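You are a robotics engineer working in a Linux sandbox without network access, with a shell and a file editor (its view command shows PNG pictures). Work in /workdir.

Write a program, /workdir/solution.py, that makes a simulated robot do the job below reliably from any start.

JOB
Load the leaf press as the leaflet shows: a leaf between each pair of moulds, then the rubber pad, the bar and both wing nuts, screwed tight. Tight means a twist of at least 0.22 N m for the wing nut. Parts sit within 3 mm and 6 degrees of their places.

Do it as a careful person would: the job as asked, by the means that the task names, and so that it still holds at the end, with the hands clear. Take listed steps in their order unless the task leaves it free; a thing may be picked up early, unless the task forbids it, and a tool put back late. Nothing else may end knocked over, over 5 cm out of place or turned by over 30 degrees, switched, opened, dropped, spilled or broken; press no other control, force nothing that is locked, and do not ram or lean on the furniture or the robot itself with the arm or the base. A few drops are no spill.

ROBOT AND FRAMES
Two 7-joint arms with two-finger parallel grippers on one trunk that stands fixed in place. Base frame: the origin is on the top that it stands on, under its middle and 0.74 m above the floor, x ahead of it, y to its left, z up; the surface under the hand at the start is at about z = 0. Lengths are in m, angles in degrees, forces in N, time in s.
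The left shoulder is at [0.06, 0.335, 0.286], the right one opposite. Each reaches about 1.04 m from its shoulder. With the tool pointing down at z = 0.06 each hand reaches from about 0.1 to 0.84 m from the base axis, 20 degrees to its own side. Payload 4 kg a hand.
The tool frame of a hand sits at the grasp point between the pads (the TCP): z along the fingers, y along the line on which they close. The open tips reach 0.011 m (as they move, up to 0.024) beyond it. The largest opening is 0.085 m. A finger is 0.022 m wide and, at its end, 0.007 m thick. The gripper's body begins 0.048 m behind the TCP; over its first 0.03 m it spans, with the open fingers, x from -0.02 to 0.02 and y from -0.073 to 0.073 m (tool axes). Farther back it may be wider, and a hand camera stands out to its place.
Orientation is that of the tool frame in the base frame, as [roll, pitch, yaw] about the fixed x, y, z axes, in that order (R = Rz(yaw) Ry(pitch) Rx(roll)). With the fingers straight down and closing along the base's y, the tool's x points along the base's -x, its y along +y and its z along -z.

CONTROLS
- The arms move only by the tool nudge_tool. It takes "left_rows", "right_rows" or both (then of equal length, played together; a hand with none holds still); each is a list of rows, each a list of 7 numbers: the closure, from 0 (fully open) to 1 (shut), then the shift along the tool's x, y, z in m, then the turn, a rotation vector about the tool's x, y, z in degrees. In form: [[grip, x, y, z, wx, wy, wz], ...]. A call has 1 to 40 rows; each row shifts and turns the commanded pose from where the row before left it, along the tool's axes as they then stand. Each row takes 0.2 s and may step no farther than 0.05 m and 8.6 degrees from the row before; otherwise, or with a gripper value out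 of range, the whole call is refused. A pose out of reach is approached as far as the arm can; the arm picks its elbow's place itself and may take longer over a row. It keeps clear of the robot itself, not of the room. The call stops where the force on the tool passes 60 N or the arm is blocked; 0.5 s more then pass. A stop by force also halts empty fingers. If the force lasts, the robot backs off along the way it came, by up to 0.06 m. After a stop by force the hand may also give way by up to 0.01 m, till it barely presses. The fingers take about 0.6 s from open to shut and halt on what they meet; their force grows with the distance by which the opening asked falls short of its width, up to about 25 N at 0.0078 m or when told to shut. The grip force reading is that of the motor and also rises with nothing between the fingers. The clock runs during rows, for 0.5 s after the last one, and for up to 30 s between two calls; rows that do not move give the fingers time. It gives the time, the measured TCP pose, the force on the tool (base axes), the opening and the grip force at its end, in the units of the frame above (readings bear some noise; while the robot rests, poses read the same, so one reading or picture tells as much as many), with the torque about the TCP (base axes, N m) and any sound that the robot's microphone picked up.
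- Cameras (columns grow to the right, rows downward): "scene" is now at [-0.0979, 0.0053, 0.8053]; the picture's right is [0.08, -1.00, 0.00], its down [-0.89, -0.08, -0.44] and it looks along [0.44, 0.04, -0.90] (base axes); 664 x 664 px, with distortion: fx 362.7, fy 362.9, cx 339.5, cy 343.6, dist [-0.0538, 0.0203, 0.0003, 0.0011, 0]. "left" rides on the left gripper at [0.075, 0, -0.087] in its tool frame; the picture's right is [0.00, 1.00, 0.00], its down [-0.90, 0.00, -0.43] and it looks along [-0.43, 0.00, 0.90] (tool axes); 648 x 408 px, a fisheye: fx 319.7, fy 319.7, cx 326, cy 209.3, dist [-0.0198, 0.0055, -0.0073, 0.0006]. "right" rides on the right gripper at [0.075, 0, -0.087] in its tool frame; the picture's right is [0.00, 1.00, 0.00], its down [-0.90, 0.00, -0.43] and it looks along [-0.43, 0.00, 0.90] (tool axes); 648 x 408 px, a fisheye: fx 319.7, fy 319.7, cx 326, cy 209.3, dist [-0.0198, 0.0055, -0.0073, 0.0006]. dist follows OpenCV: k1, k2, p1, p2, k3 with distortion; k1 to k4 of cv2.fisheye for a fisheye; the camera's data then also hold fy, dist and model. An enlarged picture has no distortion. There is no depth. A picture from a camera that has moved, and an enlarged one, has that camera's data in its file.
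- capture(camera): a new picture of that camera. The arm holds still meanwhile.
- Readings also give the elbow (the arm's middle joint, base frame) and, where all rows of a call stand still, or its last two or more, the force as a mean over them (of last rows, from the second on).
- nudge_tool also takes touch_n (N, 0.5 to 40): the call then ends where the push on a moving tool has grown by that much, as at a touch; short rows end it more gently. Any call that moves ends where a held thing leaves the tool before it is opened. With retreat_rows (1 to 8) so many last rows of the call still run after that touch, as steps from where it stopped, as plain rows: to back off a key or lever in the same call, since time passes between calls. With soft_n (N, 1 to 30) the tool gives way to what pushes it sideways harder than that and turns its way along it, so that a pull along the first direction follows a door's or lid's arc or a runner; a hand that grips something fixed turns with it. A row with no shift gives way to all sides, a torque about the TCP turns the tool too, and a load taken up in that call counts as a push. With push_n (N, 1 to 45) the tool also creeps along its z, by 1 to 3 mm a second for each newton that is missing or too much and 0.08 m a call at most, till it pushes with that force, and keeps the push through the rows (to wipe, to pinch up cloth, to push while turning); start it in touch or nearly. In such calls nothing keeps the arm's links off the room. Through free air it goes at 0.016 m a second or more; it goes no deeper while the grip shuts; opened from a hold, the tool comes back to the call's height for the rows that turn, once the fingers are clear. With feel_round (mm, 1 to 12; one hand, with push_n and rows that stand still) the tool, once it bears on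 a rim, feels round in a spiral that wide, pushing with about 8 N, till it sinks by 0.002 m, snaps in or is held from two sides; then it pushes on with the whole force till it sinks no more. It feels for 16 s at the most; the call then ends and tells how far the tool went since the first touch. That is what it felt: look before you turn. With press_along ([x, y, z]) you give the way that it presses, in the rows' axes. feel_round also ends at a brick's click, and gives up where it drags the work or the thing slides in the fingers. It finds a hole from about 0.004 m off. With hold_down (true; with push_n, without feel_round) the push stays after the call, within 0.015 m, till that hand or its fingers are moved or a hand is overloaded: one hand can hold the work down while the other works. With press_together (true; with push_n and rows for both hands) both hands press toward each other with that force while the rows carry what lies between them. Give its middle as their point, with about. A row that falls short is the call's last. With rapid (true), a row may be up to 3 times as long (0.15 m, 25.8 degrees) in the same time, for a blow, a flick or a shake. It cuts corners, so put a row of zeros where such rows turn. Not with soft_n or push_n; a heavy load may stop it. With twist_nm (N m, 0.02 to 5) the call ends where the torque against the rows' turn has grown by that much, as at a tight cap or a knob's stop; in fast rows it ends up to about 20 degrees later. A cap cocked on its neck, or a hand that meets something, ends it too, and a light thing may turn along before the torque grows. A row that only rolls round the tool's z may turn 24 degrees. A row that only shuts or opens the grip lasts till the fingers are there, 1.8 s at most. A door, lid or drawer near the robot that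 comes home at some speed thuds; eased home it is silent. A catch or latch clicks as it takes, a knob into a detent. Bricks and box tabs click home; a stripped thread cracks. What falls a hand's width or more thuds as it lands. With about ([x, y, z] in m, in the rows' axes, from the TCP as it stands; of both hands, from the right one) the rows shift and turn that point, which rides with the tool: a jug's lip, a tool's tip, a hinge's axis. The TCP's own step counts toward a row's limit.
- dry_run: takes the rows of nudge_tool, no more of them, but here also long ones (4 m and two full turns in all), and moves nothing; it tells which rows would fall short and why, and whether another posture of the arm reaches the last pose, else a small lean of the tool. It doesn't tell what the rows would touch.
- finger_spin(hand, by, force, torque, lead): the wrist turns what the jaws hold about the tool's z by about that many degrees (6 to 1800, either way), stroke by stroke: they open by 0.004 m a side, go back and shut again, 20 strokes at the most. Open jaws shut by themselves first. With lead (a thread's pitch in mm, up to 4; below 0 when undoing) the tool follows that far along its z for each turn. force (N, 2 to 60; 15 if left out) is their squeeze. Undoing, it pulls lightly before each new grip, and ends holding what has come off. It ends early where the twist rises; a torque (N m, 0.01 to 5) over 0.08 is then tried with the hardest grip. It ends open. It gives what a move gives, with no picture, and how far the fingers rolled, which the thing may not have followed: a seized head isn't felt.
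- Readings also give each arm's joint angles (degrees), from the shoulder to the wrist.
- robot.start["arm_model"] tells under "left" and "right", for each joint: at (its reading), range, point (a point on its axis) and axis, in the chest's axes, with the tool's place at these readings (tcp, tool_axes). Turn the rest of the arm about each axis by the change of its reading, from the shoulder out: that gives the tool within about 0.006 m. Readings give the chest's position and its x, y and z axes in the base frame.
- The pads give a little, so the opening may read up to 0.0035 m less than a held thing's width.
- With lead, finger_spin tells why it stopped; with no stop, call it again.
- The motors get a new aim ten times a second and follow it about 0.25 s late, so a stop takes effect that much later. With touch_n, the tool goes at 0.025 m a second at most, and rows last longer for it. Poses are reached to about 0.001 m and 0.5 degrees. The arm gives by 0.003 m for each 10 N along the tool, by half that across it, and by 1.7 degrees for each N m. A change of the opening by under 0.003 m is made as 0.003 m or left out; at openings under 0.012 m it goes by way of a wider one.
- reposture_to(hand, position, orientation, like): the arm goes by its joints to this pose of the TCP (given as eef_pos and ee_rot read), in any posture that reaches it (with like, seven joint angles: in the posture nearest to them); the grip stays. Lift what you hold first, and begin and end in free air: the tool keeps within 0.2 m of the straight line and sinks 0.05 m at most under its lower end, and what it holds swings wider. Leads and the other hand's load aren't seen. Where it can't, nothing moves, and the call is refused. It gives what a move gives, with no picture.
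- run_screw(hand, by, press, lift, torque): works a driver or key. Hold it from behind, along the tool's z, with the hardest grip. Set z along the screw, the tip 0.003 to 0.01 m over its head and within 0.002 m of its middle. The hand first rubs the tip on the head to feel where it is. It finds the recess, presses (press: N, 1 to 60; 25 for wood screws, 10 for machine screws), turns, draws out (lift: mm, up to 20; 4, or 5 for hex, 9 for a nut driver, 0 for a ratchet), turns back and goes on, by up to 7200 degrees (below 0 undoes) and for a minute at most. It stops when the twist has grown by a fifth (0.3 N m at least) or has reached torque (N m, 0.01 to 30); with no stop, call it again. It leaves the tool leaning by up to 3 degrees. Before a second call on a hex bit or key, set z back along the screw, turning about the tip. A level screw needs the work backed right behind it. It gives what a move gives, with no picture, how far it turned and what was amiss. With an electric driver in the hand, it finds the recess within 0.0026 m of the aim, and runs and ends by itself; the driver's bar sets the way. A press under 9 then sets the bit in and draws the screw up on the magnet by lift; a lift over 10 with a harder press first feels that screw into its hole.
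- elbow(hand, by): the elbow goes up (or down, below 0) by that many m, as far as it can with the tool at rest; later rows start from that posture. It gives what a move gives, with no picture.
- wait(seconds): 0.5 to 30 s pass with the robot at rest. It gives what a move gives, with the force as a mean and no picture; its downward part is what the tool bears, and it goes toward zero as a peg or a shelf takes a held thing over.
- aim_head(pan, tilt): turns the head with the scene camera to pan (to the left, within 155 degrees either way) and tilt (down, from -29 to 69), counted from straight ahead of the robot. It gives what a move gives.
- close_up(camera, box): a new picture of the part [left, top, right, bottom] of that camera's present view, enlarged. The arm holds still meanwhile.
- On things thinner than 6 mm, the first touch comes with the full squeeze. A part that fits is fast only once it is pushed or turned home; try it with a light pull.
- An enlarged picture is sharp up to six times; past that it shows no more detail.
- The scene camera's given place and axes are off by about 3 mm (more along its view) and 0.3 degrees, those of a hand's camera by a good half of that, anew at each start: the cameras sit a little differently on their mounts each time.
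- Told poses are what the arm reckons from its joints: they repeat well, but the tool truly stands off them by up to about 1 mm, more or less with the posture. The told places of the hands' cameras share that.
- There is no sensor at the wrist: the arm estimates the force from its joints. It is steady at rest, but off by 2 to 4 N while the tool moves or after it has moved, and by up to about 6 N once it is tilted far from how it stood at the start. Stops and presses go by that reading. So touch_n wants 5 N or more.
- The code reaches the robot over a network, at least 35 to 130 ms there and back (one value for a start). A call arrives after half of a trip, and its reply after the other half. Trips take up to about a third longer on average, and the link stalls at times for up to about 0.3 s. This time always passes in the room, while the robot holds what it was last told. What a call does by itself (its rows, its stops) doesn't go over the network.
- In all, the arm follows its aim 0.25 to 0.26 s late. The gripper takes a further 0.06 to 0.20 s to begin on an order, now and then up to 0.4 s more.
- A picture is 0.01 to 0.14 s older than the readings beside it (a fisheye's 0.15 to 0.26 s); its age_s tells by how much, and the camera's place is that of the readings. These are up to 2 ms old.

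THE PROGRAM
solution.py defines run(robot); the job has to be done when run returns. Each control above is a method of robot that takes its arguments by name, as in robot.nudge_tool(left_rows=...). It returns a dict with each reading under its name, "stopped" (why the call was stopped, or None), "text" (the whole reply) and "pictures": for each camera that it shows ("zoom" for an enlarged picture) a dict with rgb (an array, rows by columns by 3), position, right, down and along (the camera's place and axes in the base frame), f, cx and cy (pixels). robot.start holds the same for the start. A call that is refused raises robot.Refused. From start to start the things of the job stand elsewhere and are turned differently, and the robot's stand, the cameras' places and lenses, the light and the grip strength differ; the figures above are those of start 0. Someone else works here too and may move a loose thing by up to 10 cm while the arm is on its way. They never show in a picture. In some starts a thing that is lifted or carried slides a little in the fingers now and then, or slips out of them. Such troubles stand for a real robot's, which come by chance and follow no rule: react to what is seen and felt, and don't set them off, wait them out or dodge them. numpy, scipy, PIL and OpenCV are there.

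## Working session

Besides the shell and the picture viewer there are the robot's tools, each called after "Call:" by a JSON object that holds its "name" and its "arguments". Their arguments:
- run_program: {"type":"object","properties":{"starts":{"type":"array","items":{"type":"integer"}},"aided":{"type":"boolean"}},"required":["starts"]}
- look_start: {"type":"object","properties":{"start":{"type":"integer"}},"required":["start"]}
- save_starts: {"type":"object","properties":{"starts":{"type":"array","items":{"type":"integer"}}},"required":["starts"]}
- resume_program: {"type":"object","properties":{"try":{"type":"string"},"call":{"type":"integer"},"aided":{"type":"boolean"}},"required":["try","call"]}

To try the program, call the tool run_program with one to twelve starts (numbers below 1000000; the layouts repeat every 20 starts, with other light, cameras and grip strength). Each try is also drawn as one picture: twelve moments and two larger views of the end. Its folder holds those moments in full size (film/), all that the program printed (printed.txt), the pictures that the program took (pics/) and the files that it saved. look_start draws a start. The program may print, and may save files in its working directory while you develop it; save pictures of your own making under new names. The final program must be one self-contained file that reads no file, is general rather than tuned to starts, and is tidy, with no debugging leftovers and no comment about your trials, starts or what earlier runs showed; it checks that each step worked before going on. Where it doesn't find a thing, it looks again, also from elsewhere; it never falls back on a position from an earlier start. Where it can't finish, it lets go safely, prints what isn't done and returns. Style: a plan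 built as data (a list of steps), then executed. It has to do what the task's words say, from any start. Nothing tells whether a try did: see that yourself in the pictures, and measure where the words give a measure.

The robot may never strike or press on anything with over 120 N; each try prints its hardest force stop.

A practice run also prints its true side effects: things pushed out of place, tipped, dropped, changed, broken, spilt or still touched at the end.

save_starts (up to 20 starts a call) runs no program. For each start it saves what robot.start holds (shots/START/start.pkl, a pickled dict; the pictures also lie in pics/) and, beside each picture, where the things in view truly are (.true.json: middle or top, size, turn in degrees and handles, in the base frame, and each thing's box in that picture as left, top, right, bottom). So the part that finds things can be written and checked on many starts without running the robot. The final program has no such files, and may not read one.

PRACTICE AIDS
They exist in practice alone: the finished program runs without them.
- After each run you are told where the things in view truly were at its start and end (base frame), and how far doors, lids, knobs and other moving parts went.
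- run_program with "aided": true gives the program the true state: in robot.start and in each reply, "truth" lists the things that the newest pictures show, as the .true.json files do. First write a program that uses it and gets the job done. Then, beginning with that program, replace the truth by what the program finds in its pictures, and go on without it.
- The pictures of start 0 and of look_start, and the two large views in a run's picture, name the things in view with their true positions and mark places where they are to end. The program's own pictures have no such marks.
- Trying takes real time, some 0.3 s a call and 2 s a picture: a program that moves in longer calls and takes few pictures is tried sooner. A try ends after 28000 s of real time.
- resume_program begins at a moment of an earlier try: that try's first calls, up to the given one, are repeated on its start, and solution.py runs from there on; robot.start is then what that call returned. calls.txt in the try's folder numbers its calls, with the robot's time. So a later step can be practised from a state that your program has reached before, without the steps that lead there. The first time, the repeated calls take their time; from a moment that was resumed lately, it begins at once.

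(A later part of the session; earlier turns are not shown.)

```bash
cd /workdir && cat dev/src/h_handling.py dev/src/i_steps.py
```

```text
# ---------------------------------------------------------------- taking and putting down

@dataclass(eq=False)
class Hold:
    """A part in a hand. Its frame is in the tool's axes; `origin` is where it was taken from."""
    arm: Arm
    kind: Kind
    frame: np.ndarray
    grip: Grip
    origin: np.ndarray

    @property
    def part(self):
        return Part(self.kind, self.arm.tool @ self.frame)

    @property
    def firm(self):
        return self.arm.opening > 0.55 * self.grip.width and self.arm.reading("grip_force") > 8

    def tool_for(self, place):
        return place @ inverse(self.frame)

    def check(self):
        if not self.firm or abs(self.arm.opening - self.grip.width) > 4.5 * MM:
            note("  opening", self.arm.opening, self.arm.reading("grip_force"))
            raise Trouble(f"the {self.kind.name} is not held as it should be")

    def slides(self):
        """Where the part may have slid to in the fingers, the likeliest first."""
        pivot = self.arm.tool @ pose(z=tip_reach(self.grip.width) - 5 * MM)
        steps = np.array([0, 3, -3, 6, -6, 10, -10]) * MM
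        slides = sorted(itertools.product(steps, repeat=3), key=np.linalg.norm)[:98]
        return [pivot @ pose(x=x, z=z, pitch=np.degrees(2 * dip / self.kind.length)) @ inverse(pivot) @ self.part.frame
                for x, z, dip in slides]

    def measure(self, *views):
        """See how the part sits in the fingers now."""
        self.check()
        swivel = np.vstack([LEVEL, [0, 0, 0, *self.arm.tool[:3, 1]]])
        frame, support = best_fit(self.kind.shape, self.slides(), views, swivel, 2.5 * MM)
        level, level_support = fit(self.kind.shape, self.part.frame, views, LEVEL, 2.5 * MM)
        note("  in hand", fmt(inverse(self.part.frame) @ frame), turn_between(self.part.frame, frame), "%.2f" % support, fmt(inverse(self.part.frame) @ level), "%.2f" % level_support)
        if support < 0.5:
            raise Trouble(f"the {self.kind.name} cannot be made out in the fingers")
        self.frame = inverse(self.arm.tool) @ (level if level_support > support - 0.03 else frame)


def choose(bench, parts, places):
    """The cheapest way to bring one of the parts to one of the places, or None."""
    transfers = [best_transfer(bench.arms, part, places, bench.obstacles(but=part)) for part in parts]
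    return min(filter(None, transfers), key=lambda transfer: transfer.cost, default=None)


SPREADS = (3 * MM, 7 * MM, 13 * MM)


def sight(bench, part, view, spreads):
    """Correct a loose part's frame by a view from close by."""
    starts = around(part.frame, *spreads)
    if spreads:
        starts[:0] = [fit(part.kind.shape, part.frame, [view], FLAT, reach * MM, 0.002)[0] for reach in (10, 20)]
    frame, support = best_fit(part.kind.shape, starts, [view], FLAT, 3 * MM)
    note("  sighted", fmt(inverse(part.frame) @ frame), "%.2f" % support)
    if support < 0.6:
        bench.misses.append(part)
        raise Trouble(f"the {part.kind.name} is no longer where it was")
    part.frame = frame


def inspect(bench, part):
    """Look at a loose part from close by, to see how it lies."""
    view = bench.look_at(part.middle, 0.15 + part.kind.length / 2, 0.03 + part.kind.length / 2)
    if part.kind is NUT:
        part.frame = find_nut(view, part.middle, part.floor if part.astray else 0.0)[0]
    sight(bench, part, view, () if part.kind is NUT else SPREADS)
    return part


def take(bench, transfer):
    """Pick a part up, looking on the way that it is still there."""
    arm, part, grip = transfer.arm, transfer.part, transfer.grip
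    note(" ", arm.side, "grip %.0f lean %.0f cost %.1f" % (grip.width / MM, tilt_of(transfer.pick @ DOWN), transfer.cost), fmt(part.frame))
    small = part.kind.length < 0.1

    def look():
        return arm.look(part.middle, part.kind.length / 2 + 0.03) if small else arm.look()

    arm.closure = 1 - grip.opening / WIDEST
    bench.travel(arm, raised(transfer.pick, 0.06 if small else 0.12))
    sight(bench, part, look(), SPREADS)
    arm.steer(raised(transfer.pick, 0.025))
    arm.move(transfer.pick, pace=0.004, touch_n=8)
    if arm.tool[2, 3] - transfer.pick[2, 3] > 2.5 * MM:
        raise Trouble(f"the fingers met something on the way to the {part.kind.name}")
    arm.settle()
    sight(bench, part, look(), ())
    if gap_between(arm.tool, transfer.pick) > 3 * MM:
        raise Trouble(f"the {part.kind.name} has been moved")
    arm.set_opening(grip.width - 0.012)
    hold = bench.hold = Hold(arm, part.kind, inverse(arm.tool) @ part.frame, grip, part.frame)
    hold.frame[1, 3] = inverse(grip.tool)[1, 3]
    bench.loose.remove(part)
    hold.check()
    arm.rise(0.035)
    hold.check()
    return hold


def let_go(bench):
    hold, bench.hold = bench.hold, None
    hold.arm.set_opening(hold.arm.opening + hold.grip.leeway)
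    hold.arm.rise(0.06)


def put_down(bench, place):
    """Set the held part on the table, by touch."""
    hold = bench.hold
    goal = hold.tool_for(place)
    bench.travel(hold.arm, raised(goal, 0.035))
    hold.arm.steer(raised(goal, 0.02))
    hold.arm.move(raised(goal, 0 if hold.kind is LEAF else -3 * MM), pace=2 * MM, touch_n=7)
    note("  put down", (hold.arm.tool - goal)[:3, 3] / MM)
    part = Part(hold.kind, place)
    let_go(bench)
    bench.loose.append(part)
    return part


def touch_down(bench, part, spots, opening, depth):
    """Set the finger tips down on a part at the first of the spots; they are to reach the others, too."""
    obstacles = bench.obstacles(but=part)
    touches = [pose(yaw=yaw) @ DOWN @ pose(z=-tip_reach(opening)) for yaw in range(0, 360, 180 if opening else 90)]
    arm, touch, cost = min(
        ((arm, touch, crossing(arm, part.middle)
          + sum(strain(arm, raised(spot @ touch, 4 * MM), obstacles, opening) for spot in spots))
         for arm in bench.arms for touch in touches), key=lambda option: option[2])
    if cost == np.inf:
        raise Trouble(f"no finger can get at the {part.kind.name}")
    arm.closure = 1 - opening / WIDEST
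    bench.travel(arm, raised(spots[0] @ touch, 0.04))
    arm.steer(raised(spots[0] @ touch, 7 * MM))
    arm.move(raised(spots[0] @ touch, -depth), pace=MM, touch_n=6)
    return arm


def drag(bench, leaf, goal):
    """Slide a leaf along under the shut finger tips."""
    arm = touch_down(bench, leaf, [raised(end, LEAF.height) for end in (leaf.frame, goal)], 0.0, 4 * MM)
    arm.press_down(6, arm.still(3) + arm.rows_through([goal @ inverse(leaf.frame) @ arm.tool], 1.5 * MM))
    arm.rise(0.06)
    arm.set_opening(0.04)
    arm.settle()
    leaf.frame = goal
    return arm


def tip_onto_wings(bench, nut):
    """Press both wings of a rocked nut down, as a grip on uneven wings would roll it over."""
    spot = beyond_wings(nut, 28 * MM)
    arm = touch_down(bench, nut, [raised(spot, 14 * MM)], 25 * MM, 8.5 * MM)
    note("  tipped", fmt(arm.tool), arm.reading("ft_force"))
    arm.rise(0.04)
    return inspect(bench, nut)


def turned_every_way(spots, attitude, cost=0.0):
    return [(spot @ pose(yaw=yaw) @ attitude, cost) for spot in spots for yaw in range(0, 360, 30)]


def either_way(frame):
    return [(frame @ pose(yaw=flip), 0.0) for flip in (0, 180)]


def handier(bench, part, places):
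    """A transfer that lays a part down where it can be taken to one of the places with ease."""
    obstacles = bench.obstacles(but=part)
    attitude = pose(yaw=-yaw_of(part.frame)) @ pose(*-part.frame[:2, 3]) @ part.frame
    onward = [best_transfer(bench.arms, Part(part.kind, spot), places, obstacles)
              for spot, _ in turned_every_way(bench.free_spots(part, 1), attitude)]
    return choose(bench, [part], [(leg.part.frame, leg.cost) for leg in onward if leg and leg.cost < AWKWARD])


def fetch(bench, parts, places):
    """Pick up one of the parts; returns the hold and that of the places which suits the grip.

    If no grip serves well at both ends, a part is first laid down again more handily.
    """
    transfer = choose(bench, parts, places)
    if not transfer or transfer.cost > AWKWARD:
        shift = next(filter(None, (handier(bench, part, places) for part in parts)), None)
        if shift and (not transfer or shift.cost < transfer.cost):
            take(bench, shift)
            transfer = choose(bench, [inspect(bench, put_down(bench, shift.place))], places)
    if not transfer:
        raise Trouble(f"no {parts[0].kind.name} lies where it can be gripped")
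    return take(bench, transfer), transfer.place


def present(bench, place, height):
    """Bring the held part over a place and measure it there; returns the view."""
    hold = bench.hold
    bench.travel(hold.arm, raised(hold.tool_for(place), height))
    view = hold.arm.look(raised(place, 0.6 * height)[:3, 3], hold.kind.length / 2 + 0.04)
    hold.measure(view)
    view.hidden_by += hold.part.solids
    return view


def lower(arm, goal, force=10):
    """Go down to a pose by touch, feeling for the way in if need be; tells whether it is reached."""
    arm.move(raised(goal, -3 * MM), pace=1.5 * MM, touch_n=force - 1)
    note("  lowered", bool(arm.link.readings["stopped"]), (arm.tool - goal)[:3, 3] / MM, arm.reading("ft_force"))
    if arm.tool[2, 3] - goal[2, 3] > 1.6 * MM:
        arm.press_down(force, arm.still(2), feel_round=4)
        note("  felt", arm.link.readings["stopped"], (arm.tool - goal)[:3, 3] / MM, arm.reading("ft_force"))
    return arm.tool[2, 3] - goal[2, 3] <= 2.2 * MM


def clear_hands(bench):
    """Put back anything that is still held, and park both hands."""
    hold = bench.hold = bench.hold if bench.hold and bench.hold.firm else None
    for arm in bench.arms:
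        if not (hold and hold.arm is arm):
            arm.set_opening(min(arm.opening + 4 * MM, WIDEST))
        arm.rise(max(0.16 - arm.tool[2, 3], 0.0))
    if hold:
        put_down(bench, hold.origin)
    if bench.leaflet is not None:
        for arm in bench.arms:
            bench.park(arm)


def recover(bench):
    clear_hands(bench)
    if bench.leaflet is not None:
        bench.survey()
        bench.unsure = True
# ---------------------------------------------------------------- loading the press

def insert(bench, place, free, aim=lambda view: np.eye(4)):
    """Lower the held part into its place, which begins to bind `free` above it, and let go.

    `aim` corrects the place by a view of it. Returns the corrected place.
    """
    hold = bench.hold
    for _ in range(3):
        target = aim(present(bench, place, free + 0.04)) @ place
        goal = hold.tool_for(target)
        hold.arm.steer(raised(goal, free + 3 * MM))
        if lower(hold.arm, goal):
            hold.check()
            let_go(bench)
            return target
        hold.arm.rise(0.03)
    raise Trouble(f"the {hold.kind.name} does not go into its place")


def confirm(bench, kind, place, views, freedom=FREE, highest=2.7 * MM, farthest=2.6 * MM):
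    """Check by a view that a part sits in its place, and record it."""
    frame, support = best_fit(kind.shape, around(place, 1.5 * MM, 4 * MM), views, freedom)
    error = inverse(place) @ frame
    corner = moved(error, np.c_[rectangle(kind.length, kind.width), np.zeros(4)])[:, 2].max()
    note("  placed", fmt(error), "corner %.1f" % (corner / MM), "%.2f" % support)
    if support < 0.55 or gap_between(place, frame) > farthest or abs(yaw_of(error)) > 5 or corner > highest:
        raise Trouble(f"the {kind.name} does not sit in its place")
    return bench.record(kind, pose(*frame[:2, 3], place[2, 3], yaw_of(frame)))


def aim_at(mould):
    """A function that tells from a view how far a lower mould stands from where it is expected."""
    def aim(view):
        frame, support = fit(LOWER.shape, mould.frame, [view], FLAT, 2.5 * MM)
        note("  mould", fmt(inverse(mould.frame) @ frame), "%.2f" % support)
        return frame @ inverse(mould.frame) if support > 0.6 else np.eye(4)
    return aim


def seat_lower_mould(bench, seat):
    hold, place = fetch(bench, bench.search(LOWER), either_way(bench.press @ pose(y=seat, z=PLATE_TOP)))
    insert(bench, place, 4 * MM)
    return confirm(bench, LOWER, place, [hold.arm.look(place[:3, 3], 0.075)])


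def centre_leaf(bench, mould, arm):
    """See how the leaf lies on a mould, and slide it into the pocket if it is not there."""
    for _ in range(4):
        view = arm.look(mould.middle, 0.06)
        pocket = raised(aim_at(mould)(view) @ mould.frame, POCKET_FLOOR - PLATE_TOP)
        found = [frame for _, frame in find_parts(LEAF, view, pocket, 0.035, rest=0.0)]
        frame, support = best_fit(LEAF.shape, found + around(pocket, 3 * MM), [view.greens()], FLAT)
        turn = wrapped(yaw_of(frame) - yaw_of(pocket), 180)
        note("  leaf", fmt(inverse(pocket) @ frame), "%.2f" % support)
        if support < 0.55:
            raise Trouble("the leaf is not on its mould")
        if gap_between(pocket, frame) < 1.7 * MM and abs(turn) < 3.5:
            return bench.record(LEAF, frame)
        arm = drag(bench, Part(LEAF, frame), pose(*pocket[:3, 3], yaw=yaw_of(frame) - turn))
    raise Trouble("the leaf does not stay in its pocket")


def lay_leaf(bench, seat):
    """The fingers reach under the leaf, so it is let go just over the mould."""
    mould = bench.placed_at(LOWER, bench.press @ pose(y=seat))
    places = [(frame @ pose(z=0.0185 + 0.016 * abs(np.sin(np.radians(roll))), roll=roll), abs(roll) / 10)
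              for frame, _ in either_way(mould.frame) for roll in (0, 4, -4, 7, -7)]
    hold, place = fetch(bench, bench.search(LEAF), places)
    arm, correction = hold.arm, aim_at(mould)(present(bench, place, 0.04))
    goal = hold.tool_for(correction @ place)
    arm.move(raised(goal, 0.006), pace=0.015)
    if not arm.move(goal, pace=1.5 * MM, touch_n=6):
        arm.steer(goal)
    note("  lowered", (arm.tool - goal)[:3, 3] / MM, arm.reading("ft_force"))
    hold.check()
    let_go(bench)
    return centre_leaf(bench, mould, arm)


def cap_with_upper_mould(bench, seat):
    mould = bench.placed_at(LOWER, bench.press @ pose(y=seat))
    hold, place = fetch(bench, bench.search(UPPER), either_way(raised(mould.frame, LOWER.height)))
    place = insert(bench, place, 8 * MM, aim_at(mould))
    return confirm(bench, UPPER, place, [hold.arm.look(place[:3, 3], 0.075)], highest=4.5 * MM)


def thread_strip(bench, kind, height):
    """Lay the pad or the bar over both studs, with the other hand watching one end."""
    hold, place = fetch(bench, bench.search(kind), either_way(bench.press @ pose(z=height, yaw=90)))
    arm, helper = hold.arm, bench.other(hold.arm)
    over = raised(place, STUD_TOP - height)
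    stud = moved(bench.press, [0, helper.outward * STUD_Y[0], STUD_TOP])
    bench.travel(arm, raised(hold.tool_for(over), 0.015))
    bench.travel(helper, pose(0.02, helper.outward * 0.1, 0.05) @ pose(*stud, yaw=180) @ DOWN, alone=False)

    def watch():
        arm.settle()
        hold.measure(arm.look(), helper.look(stud - [0, 0, 0.01], 0.07))
        return moved(hold.part.frame, [[y, 0, 0] for y in STUD_Y])[:, 2].max()

    for attempt in range(4):
        watch()
        start = hold.tool_for(over)
        arm.steer(raised(start, 3 * MM), span=STUD_Y[0])
        wiggle = np.tile(circle((1 + 0.5 * attempt) * MM, corners=6), (3, 1))
        depths = np.linspace(1, 6, len(wiggle)) * MM
        arm.move(*[pose(*shift, -depth) @ start for shift, depth in zip(wiggle, depths)], raised(start, -0.01),
                 pace=3 * MM, touch_n=15)
        if watch() < STUD_TOP - 4.5 * MM:
            break
        arm.rise(0.025)
    else:
        raise Trouble(f"the {kind.name} does not go over both studs")
    goal = raised(arm.tool, height - hold.part.frame[2, 3])
    if not any(lower(arm, goal, force) for force in (14, 18, 24)):
        raise Trouble(f"the {kind.name} sticks on the studs")
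    let_go(bench)
    views = arm.look(), helper.look(stud - [0, 0, 0.03], 0.07)
    bench.park(helper)
    return confirm(bench, kind, place, views, LEVEL, 4.5 * MM, 4 * MM)


# ---------------------------------------------------------------- the wing nuts

def stand_up(bench, nut):
    """Set a fallen nut down upright, or so nearly that it rights itself."""
    if nut.rocked and tip_onto_wings(bench, nut).rocked:
        raise Trouble("the wing nut does not lie evenly")
    spots = bench.free_spots(nut)
    places = [place for tilt in (0, 15, 28) for place in turned_every_way(spots, nut_resting(tilt), tilt / 20)]
    nut = inspect(bench, put_down(bench, fetch(bench, [nut], places)[1]))
    if nut.fallen:
        raise Trouble("the wing nut does not stay standing")
    return nut


def set_nut(bench, stud):
    nut = inspect(bench, min(bench.search(NUT), key=lambda part: part.fallen))
    if nut.fallen:
        nut = stand_up(bench, nut)
    _, place = fetch(bench, [nut], turned_every_way([bench.press @ pose(y=stud, z=THREAD_START)], np.eye(4)))
    return bench.record(NUT, insert(bench, place, STUD_TOP - THREAD_START))


class Winder:
    """A hand that turns a nut on its stud by half turns, taking a fresh grip for each."""
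    OPEN, SHUT = 0.05, 0.005
    TIGHT = 0.5  # N m: over twice the twist asked for, as the reading is noisy
    PRIED = HUB_WIDTH + 3 * MM  # about that twist also forces the shut fingers this far apart

    def __init__(self, bench, stud):
        self.bench, self.idle_torques = bench, []
        self.nut = bench.placed_at(NUT, bench.press @ pose(y=stud))
        self.axis = bench.press @ pose(y=stud, z=NUT_SEAT + 5.5 * MM + tip_reach(HUB_WIDTH)) @ DOWN
        self.arm = arm = min(bench.arms, key=lambda arm: crossing(arm, self.axis[:3, 3])
                             + strain(arm, self.at(0, arm), bench.obstacles(but=self.nut), self.OPEN))
        arm.closure = 1 - self.OPEN / WIDEST
        bench.travel(arm, raised(self.at(self.twist), 0.045))
        self.sight()
        self.axis[:2, 3] = self.nut.frame[:2, 3]
        arm.steer(raised(self.at(self.twist), 0.03))
        arm.move(self.at(self.twist), pace=0.004, touch_n=10)
        if arm.tool[2, 3] - self.axis[2, 3] > 2.5 * MM:
            raise Trouble("the fingers met something on the way to the wing nut")

    def at(self, twist, arm=None):
        reach = (arm or self.arm).reach
        return reach.tool([*reach.stance(self.axis)[:5], twist])

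    @property
    def twist(self):
        """The wrist's twist at which the fingers meet the flats of the hub."""
        return wrapped(self.arm.reach.stance(self.nut.frame @ pose(yaw=HUB_TURN) @ DOWN)[5] + 45, 180) - 45

    def sight(self, freedom=FLAT):
        starts = [self.nut.frame @ pose(yaw=yaw) for yaw in sorted(range(-84, 96, 12), key=abs)]
        frame, support = best_fit(NUT.shape, starts, [self.arm.look(self.nut.middle, 0.04)], freedom)
        note("  nut on stud", fmt(frame), fmt(inverse(self.nut.frame) @ frame), "%.2f" % support)
        if support < 0.5 or gap_between(frame, self.axis) > 3 * MM:
            self.bench.placed.remove(self.nut)
            raise Trouble("the wing nut is not on its stud")
        self.nut.frame = frame

    def grip(self):
        """Go back with open fingers and take hold of the hub; returns how far the wrist can turn."""
        arm, twist = self.arm, self.twist
        arm.set_opening(self.OPEN)
        if arm.play(arm.roll(twist - arm.reach.stance(arm.tool)[5])):
            raise Trouble("the fingers caught on the wing nut")
        arm.steer(self.at(twist))
        self.idle_torques.append(arm.reading("torque")[2])
        arm.set_opening(self.SHUT)
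        if not HUB_WIDTH - 3 * MM < arm.opening < HUB_WIDTH + 9 * MM:
            raise Trouble("the fingers do not close on the nut's hub")
        return 90 - twist

    def turn(self, angle, pace=12, **options):
        """Turn clockwise, following the thread down; tells whether the nut resists hard."""
        arm, before = self.arm, self.arm.reach.stance(self.arm.tool)[5]
        stopped = arm.play(arm.roll(angle, pace, THREAD_PITCH * angle / 360), **options)
        turned = arm.reach.stance(arm.tool)[5] - before
        note("  turned %.0f" % turned, bool(stopped), fmt(arm.tool), arm.reading("ft_force"), "%.2f" % (arm.reading("torque")[2] - np.median(self.idle_torques)), arm.opening)
        height = max(self.nut.frame[2, 3] - THREAD_PITCH * turned / 360, NUT_SEAT)
        self.nut.frame = pose(*self.axis[:2, 3], height, yaw_of(arm.tool @ DOWN) - HUB_TURN)
        return bool(stopped) or self.loaded

    @property
    def loaded(self):
        twist = self.arm.reading("torque")[2] - np.median(self.idle_torques)
        return twist > self.TIGHT or self.arm.opening > self.PRIED

    def withstands(self):
        """Lean on the nut a degree or so at a time; tells whether it bears the twist at rest."""
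        for _ in range(8):
            if self.loaded:
                self.arm.settle()
                if self.loaded:
                    return True
            self.turn(1.3)
        return False

    def leave(self):
        self.arm.set_opening(self.OPEN)
        self.arm.rise(0.045)


def run_nut_down(bench, stud):
    """Catch the thread and run the nut down to just over the bar, so that the bar stays level."""
    winder = Winder(bench, stud)
    while winder.nut.frame[2, 3] > NUT_SEAT + 2 * MM:
        catching = winder.nut.frame[2, 3] > THREAD_START - THREAD_PITCH
        if winder.turn(winder.grip(), **({"push_n": 5} if catching else {"twist_nm": winder.TIGHT})):
            break
    caught = winder.arm.move(raised(winder.arm.tool, 6 * MM), pace=MM, touch_n=8)
    winder.leave()
    if not caught:
        winder.nut.frame[2, 3] = THREAD_START
        raise Trouble("the wing nut does not run on the thread")
    return winder.nut


def tighten_nut(bench, stud):
    """Turn until the nut withstands the twist, and again from a fresh grip."""
    winder, proofs = Winder(bench, stud), 0
    for _ in range(20):
        angle = winder.grip() - 20
        count = int(angle / 40) + 1
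        resists = any(winder.turn(angle / count, 8, twist_nm=winder.TIGHT) for _ in range(count))
        proofs = proofs + 1 if resists and winder.withstands() else 0
        if proofs == 2:
            break
    else:
        raise Trouble("the wing nut does not come tight")
    winder.leave()
    winder.sight(LEVEL)
    if winder.nut.frame[2, 3] > NUT_SEAT + 3.5 * MM:
        raise Trouble("the wing nut has stuck above the bar")
    return winder.nut
```

```bash
cd /workdir && cat dev/src/b_parts.py dev/src/d_find.py dev/rec.py dev/resume.py
```

```text
# ---------------------------------------------------------------- the things on the bench
# A part's origin is the middle of its underside, with x along its length.
# The press's x points away from the robot and its y along the row of seats.

SEAT_Y = (99 * MM, -99 * MM, 33 * MM, -33 * MM)
STUD_Y = (148 * MM, -148 * MM)
PLATE_TOP, POCKET_FLOOR, PAD_SEAT, BAR_SEAT, NUT_SEAT = np.array([16, 28.5, 42, 51, 66.5]) * MM
THREAD_START, STUD_TOP, THREAD_PITCH = np.array([74.3, 86, 1.25]) * MM


def block(length, width, high, low=0.0, x=0.0, y=0.0):
    return Prism(rectangle(length, width, x, y), low, high)


def post(radius, high, low=0.0, x=0.0, y=0.0, corners=24):
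    return Prism(circle(radius, x, y, corners), low, high)


def holes(radius, spread, height, weight):
    return [(circle(radius, end * spread), height, weight) for end in (1, -1)]


@dataclass(eq=False)
class Kind:
    """A sort of part. `face` serves to find it and `shape` to measure it from close by.

    `tint` bounds its brightness, red over green and green over blue, each as the
    logarithm of the ratio to the table's.
    """
    name: str
    count: int
    size: tuple
    face: Shape
    shape: Shape
    tint: tuple
    solids: list = None
    rest: float = 0.0

    def __post_init__(self):
        self.solids = self.solids or [block(*self.size)]
        self.length, self.width, self.height = np.array(self.size) * MM


def strip(name, length, height, tint):
    marks = holes(5, 148, height, 6)
    return Kind(name, 1, (length, 40, height),
                Shape(marks=[(rectangle(length, 40), height, 1)] + holes(5, 148, height, 1), spacing=3),
                Shape([block(length, 40, height)], marks, floor=height - 1), tint)


def wing(side):
    outline = np.array([[7.1, 2.4], [18.5, 9.1], [19.1, 10.5], [20.6, 19.5], [20.1, 21.5],
                        [17.8, 23], [13.2, 23], [11.7, 21.8], [7.1, 10.8]])
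    return Prism(outline, -1.75, 1.75, pose(yaw=90 - 90 * side, roll=90))


LOWER_MARKS = [(rectangle(52.5, 30.6), 14, 0.5), (lens(49.7, 27), 12.5, 2)]
LOWER_PINS = [post(2.5, 22, 14, x=end * 33.5) for end in (1, -1)]
LOWER = Kind("lower mould", 4, (80, 44, 14),
             Shape(marks=[(rectangle(80, 44), 14, 1), (lens(49.7, 27), 13, 2)], spacing=2),
             Shape([block(80, 43.9, 14)], LOWER_MARKS, spacing=1, floor=12),
             ((-1.3, 0.4), (-0.15, 0.12), (-0.25, 0.12)), [block(80, 44, 14), *LOWER_PINS])
UPPER = Kind("upper mould", 4, (80, 44, 12),
             Shape(marks=[(rectangle(80, 44), 12, 1), *holes(3.3, 33.5, 12, 1)], spacing=2),
             Shape([block(80, 43.6, 12)], holes(3.3, 33.5, 12, 4), spacing=1, floor=11),
             ((-1.4, 0.6), (-0.1, 0.6), (0.25, 2.0)))
LEAF = Kind("leaf", 4, (50, 27, 1), Shape(marks=[(lens(50, 27), 1, 1)], spacing=2),
            Shape([Prism(lens(50, 27), 0, 1)], spacing=1),
            ((-2.2, -0.2), (-1.2, -0.2), (0.3, 2.0)), [Prism(lens(50, 27, 6), 0, 1)], rest=18 * MM)
PAD = strip("rubber pad", 326, 9, ((-1.6, 0.0), (0.55, 2.0), (-0.3, 0.6)))
BAR = strip("bar", 330, 16, ((-2.2, -0.35), (-0.9, -0.12), (-0.25, 0.3)))
RACK = Kind("rack", 1, (220, 60, 6), Shape(marks=[(rectangle(220, 60), 6, 1)], spacing=3), None,
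            ((-1.4, 0.1), (0.1, 0.6), (0.15, 1.0)),
            [block(220, 60, 6)] + [block(12, 36, 18, x=x) for x in (-84, -28, 28, 84)])
NUT_SOLIDS = [post(9.6, 11.2, corners=32), wing(1), wing(-1)]
NUT = Kind("wing nut", 2, (41, 19, 23), None,
           Shape(NUT_SOLIDS, [(circle(4.3), 11.2, 2)], spacing=1), None, NUT_SOLIDS)


def nut_resting(roll, rock=0.0):
    """A nut's frame when it is tipped over its wings' line and rocked about its axis."""
    attitude = pose(roll=roll) @ pose(yaw=rock)
    corners = moved(attitude, np.vstack([solid.starts for solid in NUT_SOLIDS]))
    return pose(*-moved(attitude, [0, 0, NUT.height / 2])[:2], -corners[:, 2].min()) @ attitude


NUT_RESTS = [nut_resting(*rest) for rest in ((0, 0), (90, 0), (90, 20), (90, -20), (122, 0))]

RIBS = [rib for y in np.array(SEAT_Y) / MM for side in (1, -1)
        for rib in (block(59.6, 2.1, 19.8, 16, y=y + side * 24.2),
                    block(3.5, 31.2, 19.8, 16, x=side * 42.9, y=y))]
STUDS = [post(4, 84.5, 16, y=y / MM) for y in STUD_Y]
PLATE = block(99.2, 329.3, 16)
PRESS_SOLIDS = [PLATE, block(22, 372, 10), *RIBS, *STUDS]
PRESS_FACE = Shape(marks=[(rectangle(100, 330), 16, 1)], spacing=3)
PRESS_SHAPE = Shape([PLATE, *RIBS, *STUDS], floor=15)

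LEAFLET_LEAN = pose(pitch=-60)
LEAFLET_PRINT = [rectangle(18, 170, 283, 114)] + [
    rectangle(32, 112, x, y) for x in (44, 128, 218) for y in (-135, 0, 135)]
LEAFLET_SOLID = Prism(np.array([[0, 0], [155, 0], [155, 257], [148, 257]]), -210, 210, pose(roll=90))
TABLE_TOP = block(3000, 3000, 0, -100)
ROOM_SOLIDS = [block(100, 3000, 2000, x=450), block(3000, 100, 2000, y=670), block(3000, 800, 11, y=-1000),
               block(140, 200, 80, x=325, y=470)]
ROBOT_SOLIDS = [post(55, 900, corners=12)] + [post(52, 340, x=60, y=y, corners=12) for y in (330, -330)]


@dataclass(eq=False)
class Part:
    kind: Kind
    frame: np.ndarray
    astray: bool = False

    @property
    def solids(self):
        return [(self.frame, solid) for solid in self.kind.solids]

    @property
    def middle(self):
        return moved(self.frame, [0, 0, self.kind.height / 2])

    @property
    def floor(self):
        """The height of what it lies on."""
        return min(moved(self.frame, solid.starts)[:, 2].min() for solid in self.kind.solids)

    @property
    def fallen(self):
        return tilt_of(self.frame) > 45

    @property
    def rocked(self):
        return self.fallen and abs(self.frame[2, 0]) > 0.15


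# ---------------------------------------------------------------- the hand

MOUNT = pose(0.075, 0, -0.087, pitch=-25.47) @ pose(yaw=90)
DOWN = pose(pitch=180)
WIDEST = 0.0853


def finger_pads():
    """The open finger pads in the tool's axes; they calibrate the hand's camera."""
    angle = np.radians(np.linspace(0, 90, 6))
    arc = np.c_[6.1 + 4.87 * np.cos(angle), 5.3 + 4.87 * np.sin(angle)]
    outline = np.vstack([[[-10.97, -27], [10.97, -27]], arc, arc[::-1] * [-1, 1]])
    layers = [(42.6, 44.16), (44.16, 49.23), (-44.16, -42.6), (-49.23, -44.16)]
    return Shape([Prism(outline, *layer, pose(x=-0.2 * MM, z=0.3 * MM, roll=90)) for layer in layers], spacing=1, floor=-23)


PADS = finger_pads()


def tip_reach(opening):
    """How far the finger tips reach beyond the TCP; they swing on links as they shut."""
    return np.sqrt(0.0575 ** 2 - (0.037 - (WIDEST - opening) / 2) ** 2) - 0.0328


def hand_solids(opening):
    """What of the hand stands in its own camera's way."""
    inner, tip = opening / 2 / MM - 0.7, tip_reach(opening) / MM + 1
    solids = [block(44, 150, -47, -80)]
    for side in (1, -1):
        solids += [block(24, 15, tip, tip - 40, y=side * (inner + 7.5)),
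                   block(34, 40, tip - 36, -60, y=side * (inner + 17))]
    return solids


@lru_cache(maxsize=64)
def hand_balls(opening):
    """The hand as balls (x, y, z, radius) in the tool's axes."""
    inner, tip = opening / 2 / MM, tip_reach(opening) / MM
    corners = np.array([(inner, tip, 9), (inner + 7, tip, 9), (inner + 13, tip - 6, 8),
                        (inner + 13, tip - 27, 8), (inner + 14, tip - 36, 13.5),
                        (inner + 31, tip - 45, 13.5), (62 + inner / 6, -76, 13.5)])
    profile = [(inner, tip - 4, 11), (inner + 7, tip - 4, 11), (inner + 7, tip - 12, 11)]
    for a, b in zip(corners, corners[1:]):
        profile += list(np.linspace(a, b, int(abs(b[0] - a[0]) / 4 + abs(b[1] - a[1]) / 12) + 2))
    balls = [(x * half, side * y, z, 0) for y, z, half in profile
             for side in (1, -1) for x in np.linspace(-1, 1, 5)]
    balls += [(0, y, -67, 20) for y in (-20, 0, 20)] + [(0, 0, z, 46) for z in range(-110, -320, -40)]
    balls += [(78, 0, -100, 24), (55, 0, -108, 20)] + [(56, y, -165, 28) for y in (-28, 0, 28)]
    return np.array(balls) * MM
# ---------------------------------------------------------------- finding things

def tint_of(view, points, table):
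    red, green, blue = np.log((view.colour(points) + 4) / (table + 4))
    return green, red - green, green - blue


def has_tint(kind, frame, view, table):
    spots = rectangle(kind.length * 0.55, kind.width * (0.3 if kind is LEAF else 0.75))
    spots = np.vstack([spots, spots * [0.4, 1]])
    tint = tint_of(view, moved(frame, np.c_[spots, np.full(8, kind.height)]), table)
    return all(low <= value <= high for value, (low, high) in zip(tint, kind.tint))


def table_colour(chart):
    colours = chart.rgb[chart.seen]
    order = np.argsort(colours.sum(1))
    return np.median(colours[order[len(order) // 2:len(order) * 9 // 10]], 0)


def find_parts(kind, view, zone, half, rest=None, least=0.45):
    """The parts of a kind that a view shows lying in a zone, as (score, frame)."""
    rest = kind.rest if rest is None else rest
    step = 2 * MM if kind.length < 0.1 else 3 * MM
    chart = Chart(view, raised(zone, rest + kind.height), half, step)
    if not chart.seen.any():
        return []
    table = table_colour(chart)
    yaws = np.arange(0, 180, min(10.0, np.degrees(4 * step / kind.length)))
    attitudes = [pose(z=-kind.height, yaw=yaw) for yaw in yaws]
    hits = [(score, frame) for score, frame in chart.match(kind.face, attitudes, 3 * kind.count + 9, kind.width / 2)
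            if score > least and has_tint(kind, frame, view, table)]
    return [(score, fit(kind.face, frame, [view], FLAT, reach=1.5 * step)[0])
            for score, frame in distinct(kind, hits)]


def distinct(kind, hits):
    """The best of these (score, frame) that do not overlap."""
    kept = []
    for score, frame in sorted(hits, key=lambda hit: -hit[0]):
        if all(gap_between(frame, other) > kind.width * 0.9 for _, other in kept):
            kept.append((score, frame))
    return kept[:kind.count]


def find_press(view):
    chart = Chart(view, pose(0.35, 0, PLATE_TOP), (0.3, 0.45), 3 * MM)
    attitudes = [pose(z=-PLATE_TOP, yaw=yaw) for yaw in np.arange(-30, 30, 1.5)]
    inside = np.c_[np.vstack([rectangle(0.07, 0.26), rectangle(0.02, 0.2)]), np.full(8, PLATE_TOP)]
    for score, frame in chart.match(PRESS_FACE, attitudes, 5):
        if score > 0.5 and tint_of(view, moved(frame, inside), table_colour(chart))[0] < -0.35:
            return fit(PRESS_FACE, frame, [view], FLAT, reach=4 * MM)[0]
    return None


def find_leaflet(view, press):
    """The frame of the middle of the leaflet's foot, found by its print, or None."""
    step = 3
    chart = Chart(view, press @ pose(x=0.21) @ LEAFLET_LEAN @ pose(x=0.15), (0.27, 0.5), step * MM)
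    tone = np.log(chart.rgb.mean(2) + 10)
    ink = np.clip(cv2.dilate(cv2.GaussianBlur(tone, (0, 0), 1.5), np.ones((15, 15))) - tone, 0, 0.7)
    pattern = np.zeros((300 // step, 420 // step), np.float32)
    for patch in LEAFLET_PRINT:
        cv2.fillPoly(pattern, [np.round((patch[:, ::-1] + [210, 0]) / step).astype(np.int32)], 1.0)
    scores = cv2.matchTemplate(ink, cv2.GaussianBlur(pattern, (0, 0), 2), cv2.TM_CCOEFF_NORMED)
    row, column = np.unravel_index(scores.argmax(), scores.shape)
    if scores.max() < 0.4:
        return None
    sight = chart.points[row, column + 210 // step] - view.eye
    return pose(*(view.eye - sight * view.eye[2] / sight[2]), yaw=yaw_of(press))


def specks(view, zone, half, known, count=4):
    """Small, lone things on the table that no known solid accounts for, as (score, place).

    Their edges run every way, which tells them from the table's rim and from long shadows.
    """
    chart = Chart(view, raised(zone, 0.01), half, 1.5 * MM)
    points = chart.points[::2, ::2]
    on_table = view.eye + (points.reshape(-1, 3) - view.eye) * view.eye[2] / (view.eye[2] - 0.01)
    covered = np.zeros(len(on_table), bool)
    for frame, solid in known:
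        covered |= solid.hides(moved(inverse(frame), on_table), moved(inverse(frame), view.eye))
    clear = cv2.dilate(covered.reshape(points.shape[:2]).astype(np.uint8), np.ones((7, 7))) == 0
    edges = chart.edges * np.linalg.norm(chart.edges, axis=2, keepdims=True)
    energy = cv2.blur(np.linalg.norm(edges, axis=2), (2, 2))[::2, ::2] * clear
    edges = cv2.blur(edges, (2, 2))[::2, ::2] * clear[..., None]
    radius = np.hypot(*np.mgrid[-14:15, -14:15]) * 3
    core, ring = (mask / mask.sum() for mask in (radius < 18, (radius > 30) & (radius < 42)))
    score = cv2.filter2D(energy, -1, core - ring) - np.linalg.norm(cv2.filter2D(edges, -1, core), axis=2)
    places = []
    while len(places) < count and score.max() > 0.02:
        cell = np.unravel_index(score.argmax(), score.shape)
        places.append((float(score[cell]), points[cell]))
        cv2.circle(score, (int(cell[1]), int(cell[0])), 10, 0.0, -1)
    return places


def find_nut(view, place, floor=0.0):
    """The frame of a wing nut near a place, however it lies, and the fit's worth."""
    chart = Chart(view, pose(place[0], place[1], floor + 0.011), 0.04, 0.6 * MM)
    fits = []
    for rest in NUT_RESTS:
        frame = chart.match(NUT.shape, [pose(z=-0.011, yaw=yaw) @ rest for yaw in range(0, 360, 8)])[0][1]
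        fits.append(best_fit(NUT.shape, [frame, *around(frame, MM)[1::2]], [view], FLAT, 1.5 * MM))
    return max(fits, key=lambda hit: hit[1])


def find_strays(kind, view, zone, floors):
    """Parts of a kind that lie near these heights in a zone, level or not, as (support, frame)."""
    tilts = [pose(**{axis: angle}) for axis in ("pitch", "roll") for angle in (14, -14, 28, -28)]
    rests = NUT_RESTS if kind is NUT else [np.eye(4), *tilts]
    attitudes = [pose(yaw=yaw) @ rest @ pose(z=-kind.height) for rest in rests
                 for yaw in range(0, 360 if kind is NUT else 180, 10)]
    hits = []
    for floor in floors:
        chart = Chart(view, raised(zone, floor + kind.height), (0.11, 0.13), kind.length / 40)
        hits += chart.match(kind.face or kind.shape, attitudes, 6, kind.width / 2)
    fits = []
    for _, frame in sorted(hits, key=lambda hit: -hit[0])[:24]:
        frame, _ = fit(kind.shape, frame, [view], FREE, kind.length / 16)
        fits.append(fit(kind.shape, frame, [view], FREE, 1.5 * MM)[::-1])
    return distinct(kind, [hit for hit in fits if hit[0] > 0.6])
import pickle, traceback
np.set_printoptions(precision=2,suppress=True,linewidth=170)
def fmt(F): return '[%.1f %.1f %.1f | %.1f t%.1f]'%(*(F[:3,3]*1000),yaw_of(F),tilt_of(F))
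KINDS={k.name:k for k in (LOWER,UPPER,LEAF,PAD,BAR,RACK,NUT)}
STATES={}
def save(bench):
    STATES[REC[0].n]=([a.mount for a in bench.arms],bench.press,bench.leaflet,[(p.kind.name,p.frame.copy()) for p in bench.loose],[(p.kind.name,p.frame.copy()) for p in bench.placed],[a.closure for a in bench.arms])
    pickle.dump(STATES,open('states.pkl','wb'))
class Recorder:
    def __init__(s,robot):
        s.robot=robot; s.start=robot.start; s.Refused=robot.Refused; s.n=0; s.f=open('rec.pkl','wb'); s.dump(dict(robot.start))
    def dump(s,o): pickle.dump(o,s.f); s.f.flush()
    def __getattr__(s,name):
        def call(**k):
            s.n+=1
            try: o=getattr(s.robot,name)(**k)
            except s.Refused as e: s.dump((name,k,str(e))); raise
            s.dump((name,k,dict(o)))
            for l in o['text'].split('\n'):
                if 'sound' in l or 'heard' in l: note('  SOUND',l)
            return o
        return call
_print=print; REC=[None]
def note(*a):
    with open('log.txt','a') as f: _print('%3d'%(REC[0].n if REC[0] else 0),*a,file=f)
def print(*a): note('!!',*a); _print(*a)
_run=run
def run(robot):
    REC[0]=Recorder(robot)
    try: _run(REC[0])
    except Exception: note(traceback.format_exc()); _print(traceback.format_exc()[-300:])
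def resumed(robot,first,state):
    old=pickle.load(open(f'/workdir/runs/{first}/rec.pkl','rb')); new=dict(robot.start); new.pop('pictures',None)
    robot.start={**old,**new}
    bench=Bench(robot); m,bench.press,bench.leaflet,loose,placed=state[:5]
    for a,x in zip(bench.arms,m): a.mount=x; a.closure=float(np.clip(1-a.opening/WIDEST,0,1))
    bench.loose=[Part(KINDS[n],f) for n,f in loose]; bench.placed=[Part(KINDS[n],f) for n,f in placed]
    return bench
def run_from(robot,first,state,name,last=None,troubled=False):
    bench=resumed(robot,first,state); names=[s.name for s in PLAN]; failures=(Trouble,robot.Refused)
    if last: del PLAN[names.index(last)+1:]
    results={}
    for step in PLAN[:names.index(name)]:
        kind={seat_lower_mould:LOWER,lay_leaf:LEAF,cap_with_upper_mould:UPPER,set_nut:NUT,run_nut_down:NUT,tighten_nut:NUT}.get(step.action)
        results[step]=bench.placed_at(kind,bench.press@pose(y=step.arguments[0])) if kind else None
    execute(bench,results,failures); clear_hands(bench); print('left:',len(pending(bench,results)))
def state_of(run,n): return pickle.load(open(f'/workdir/runs/{run}/states.pkl','rb'))[n]
```

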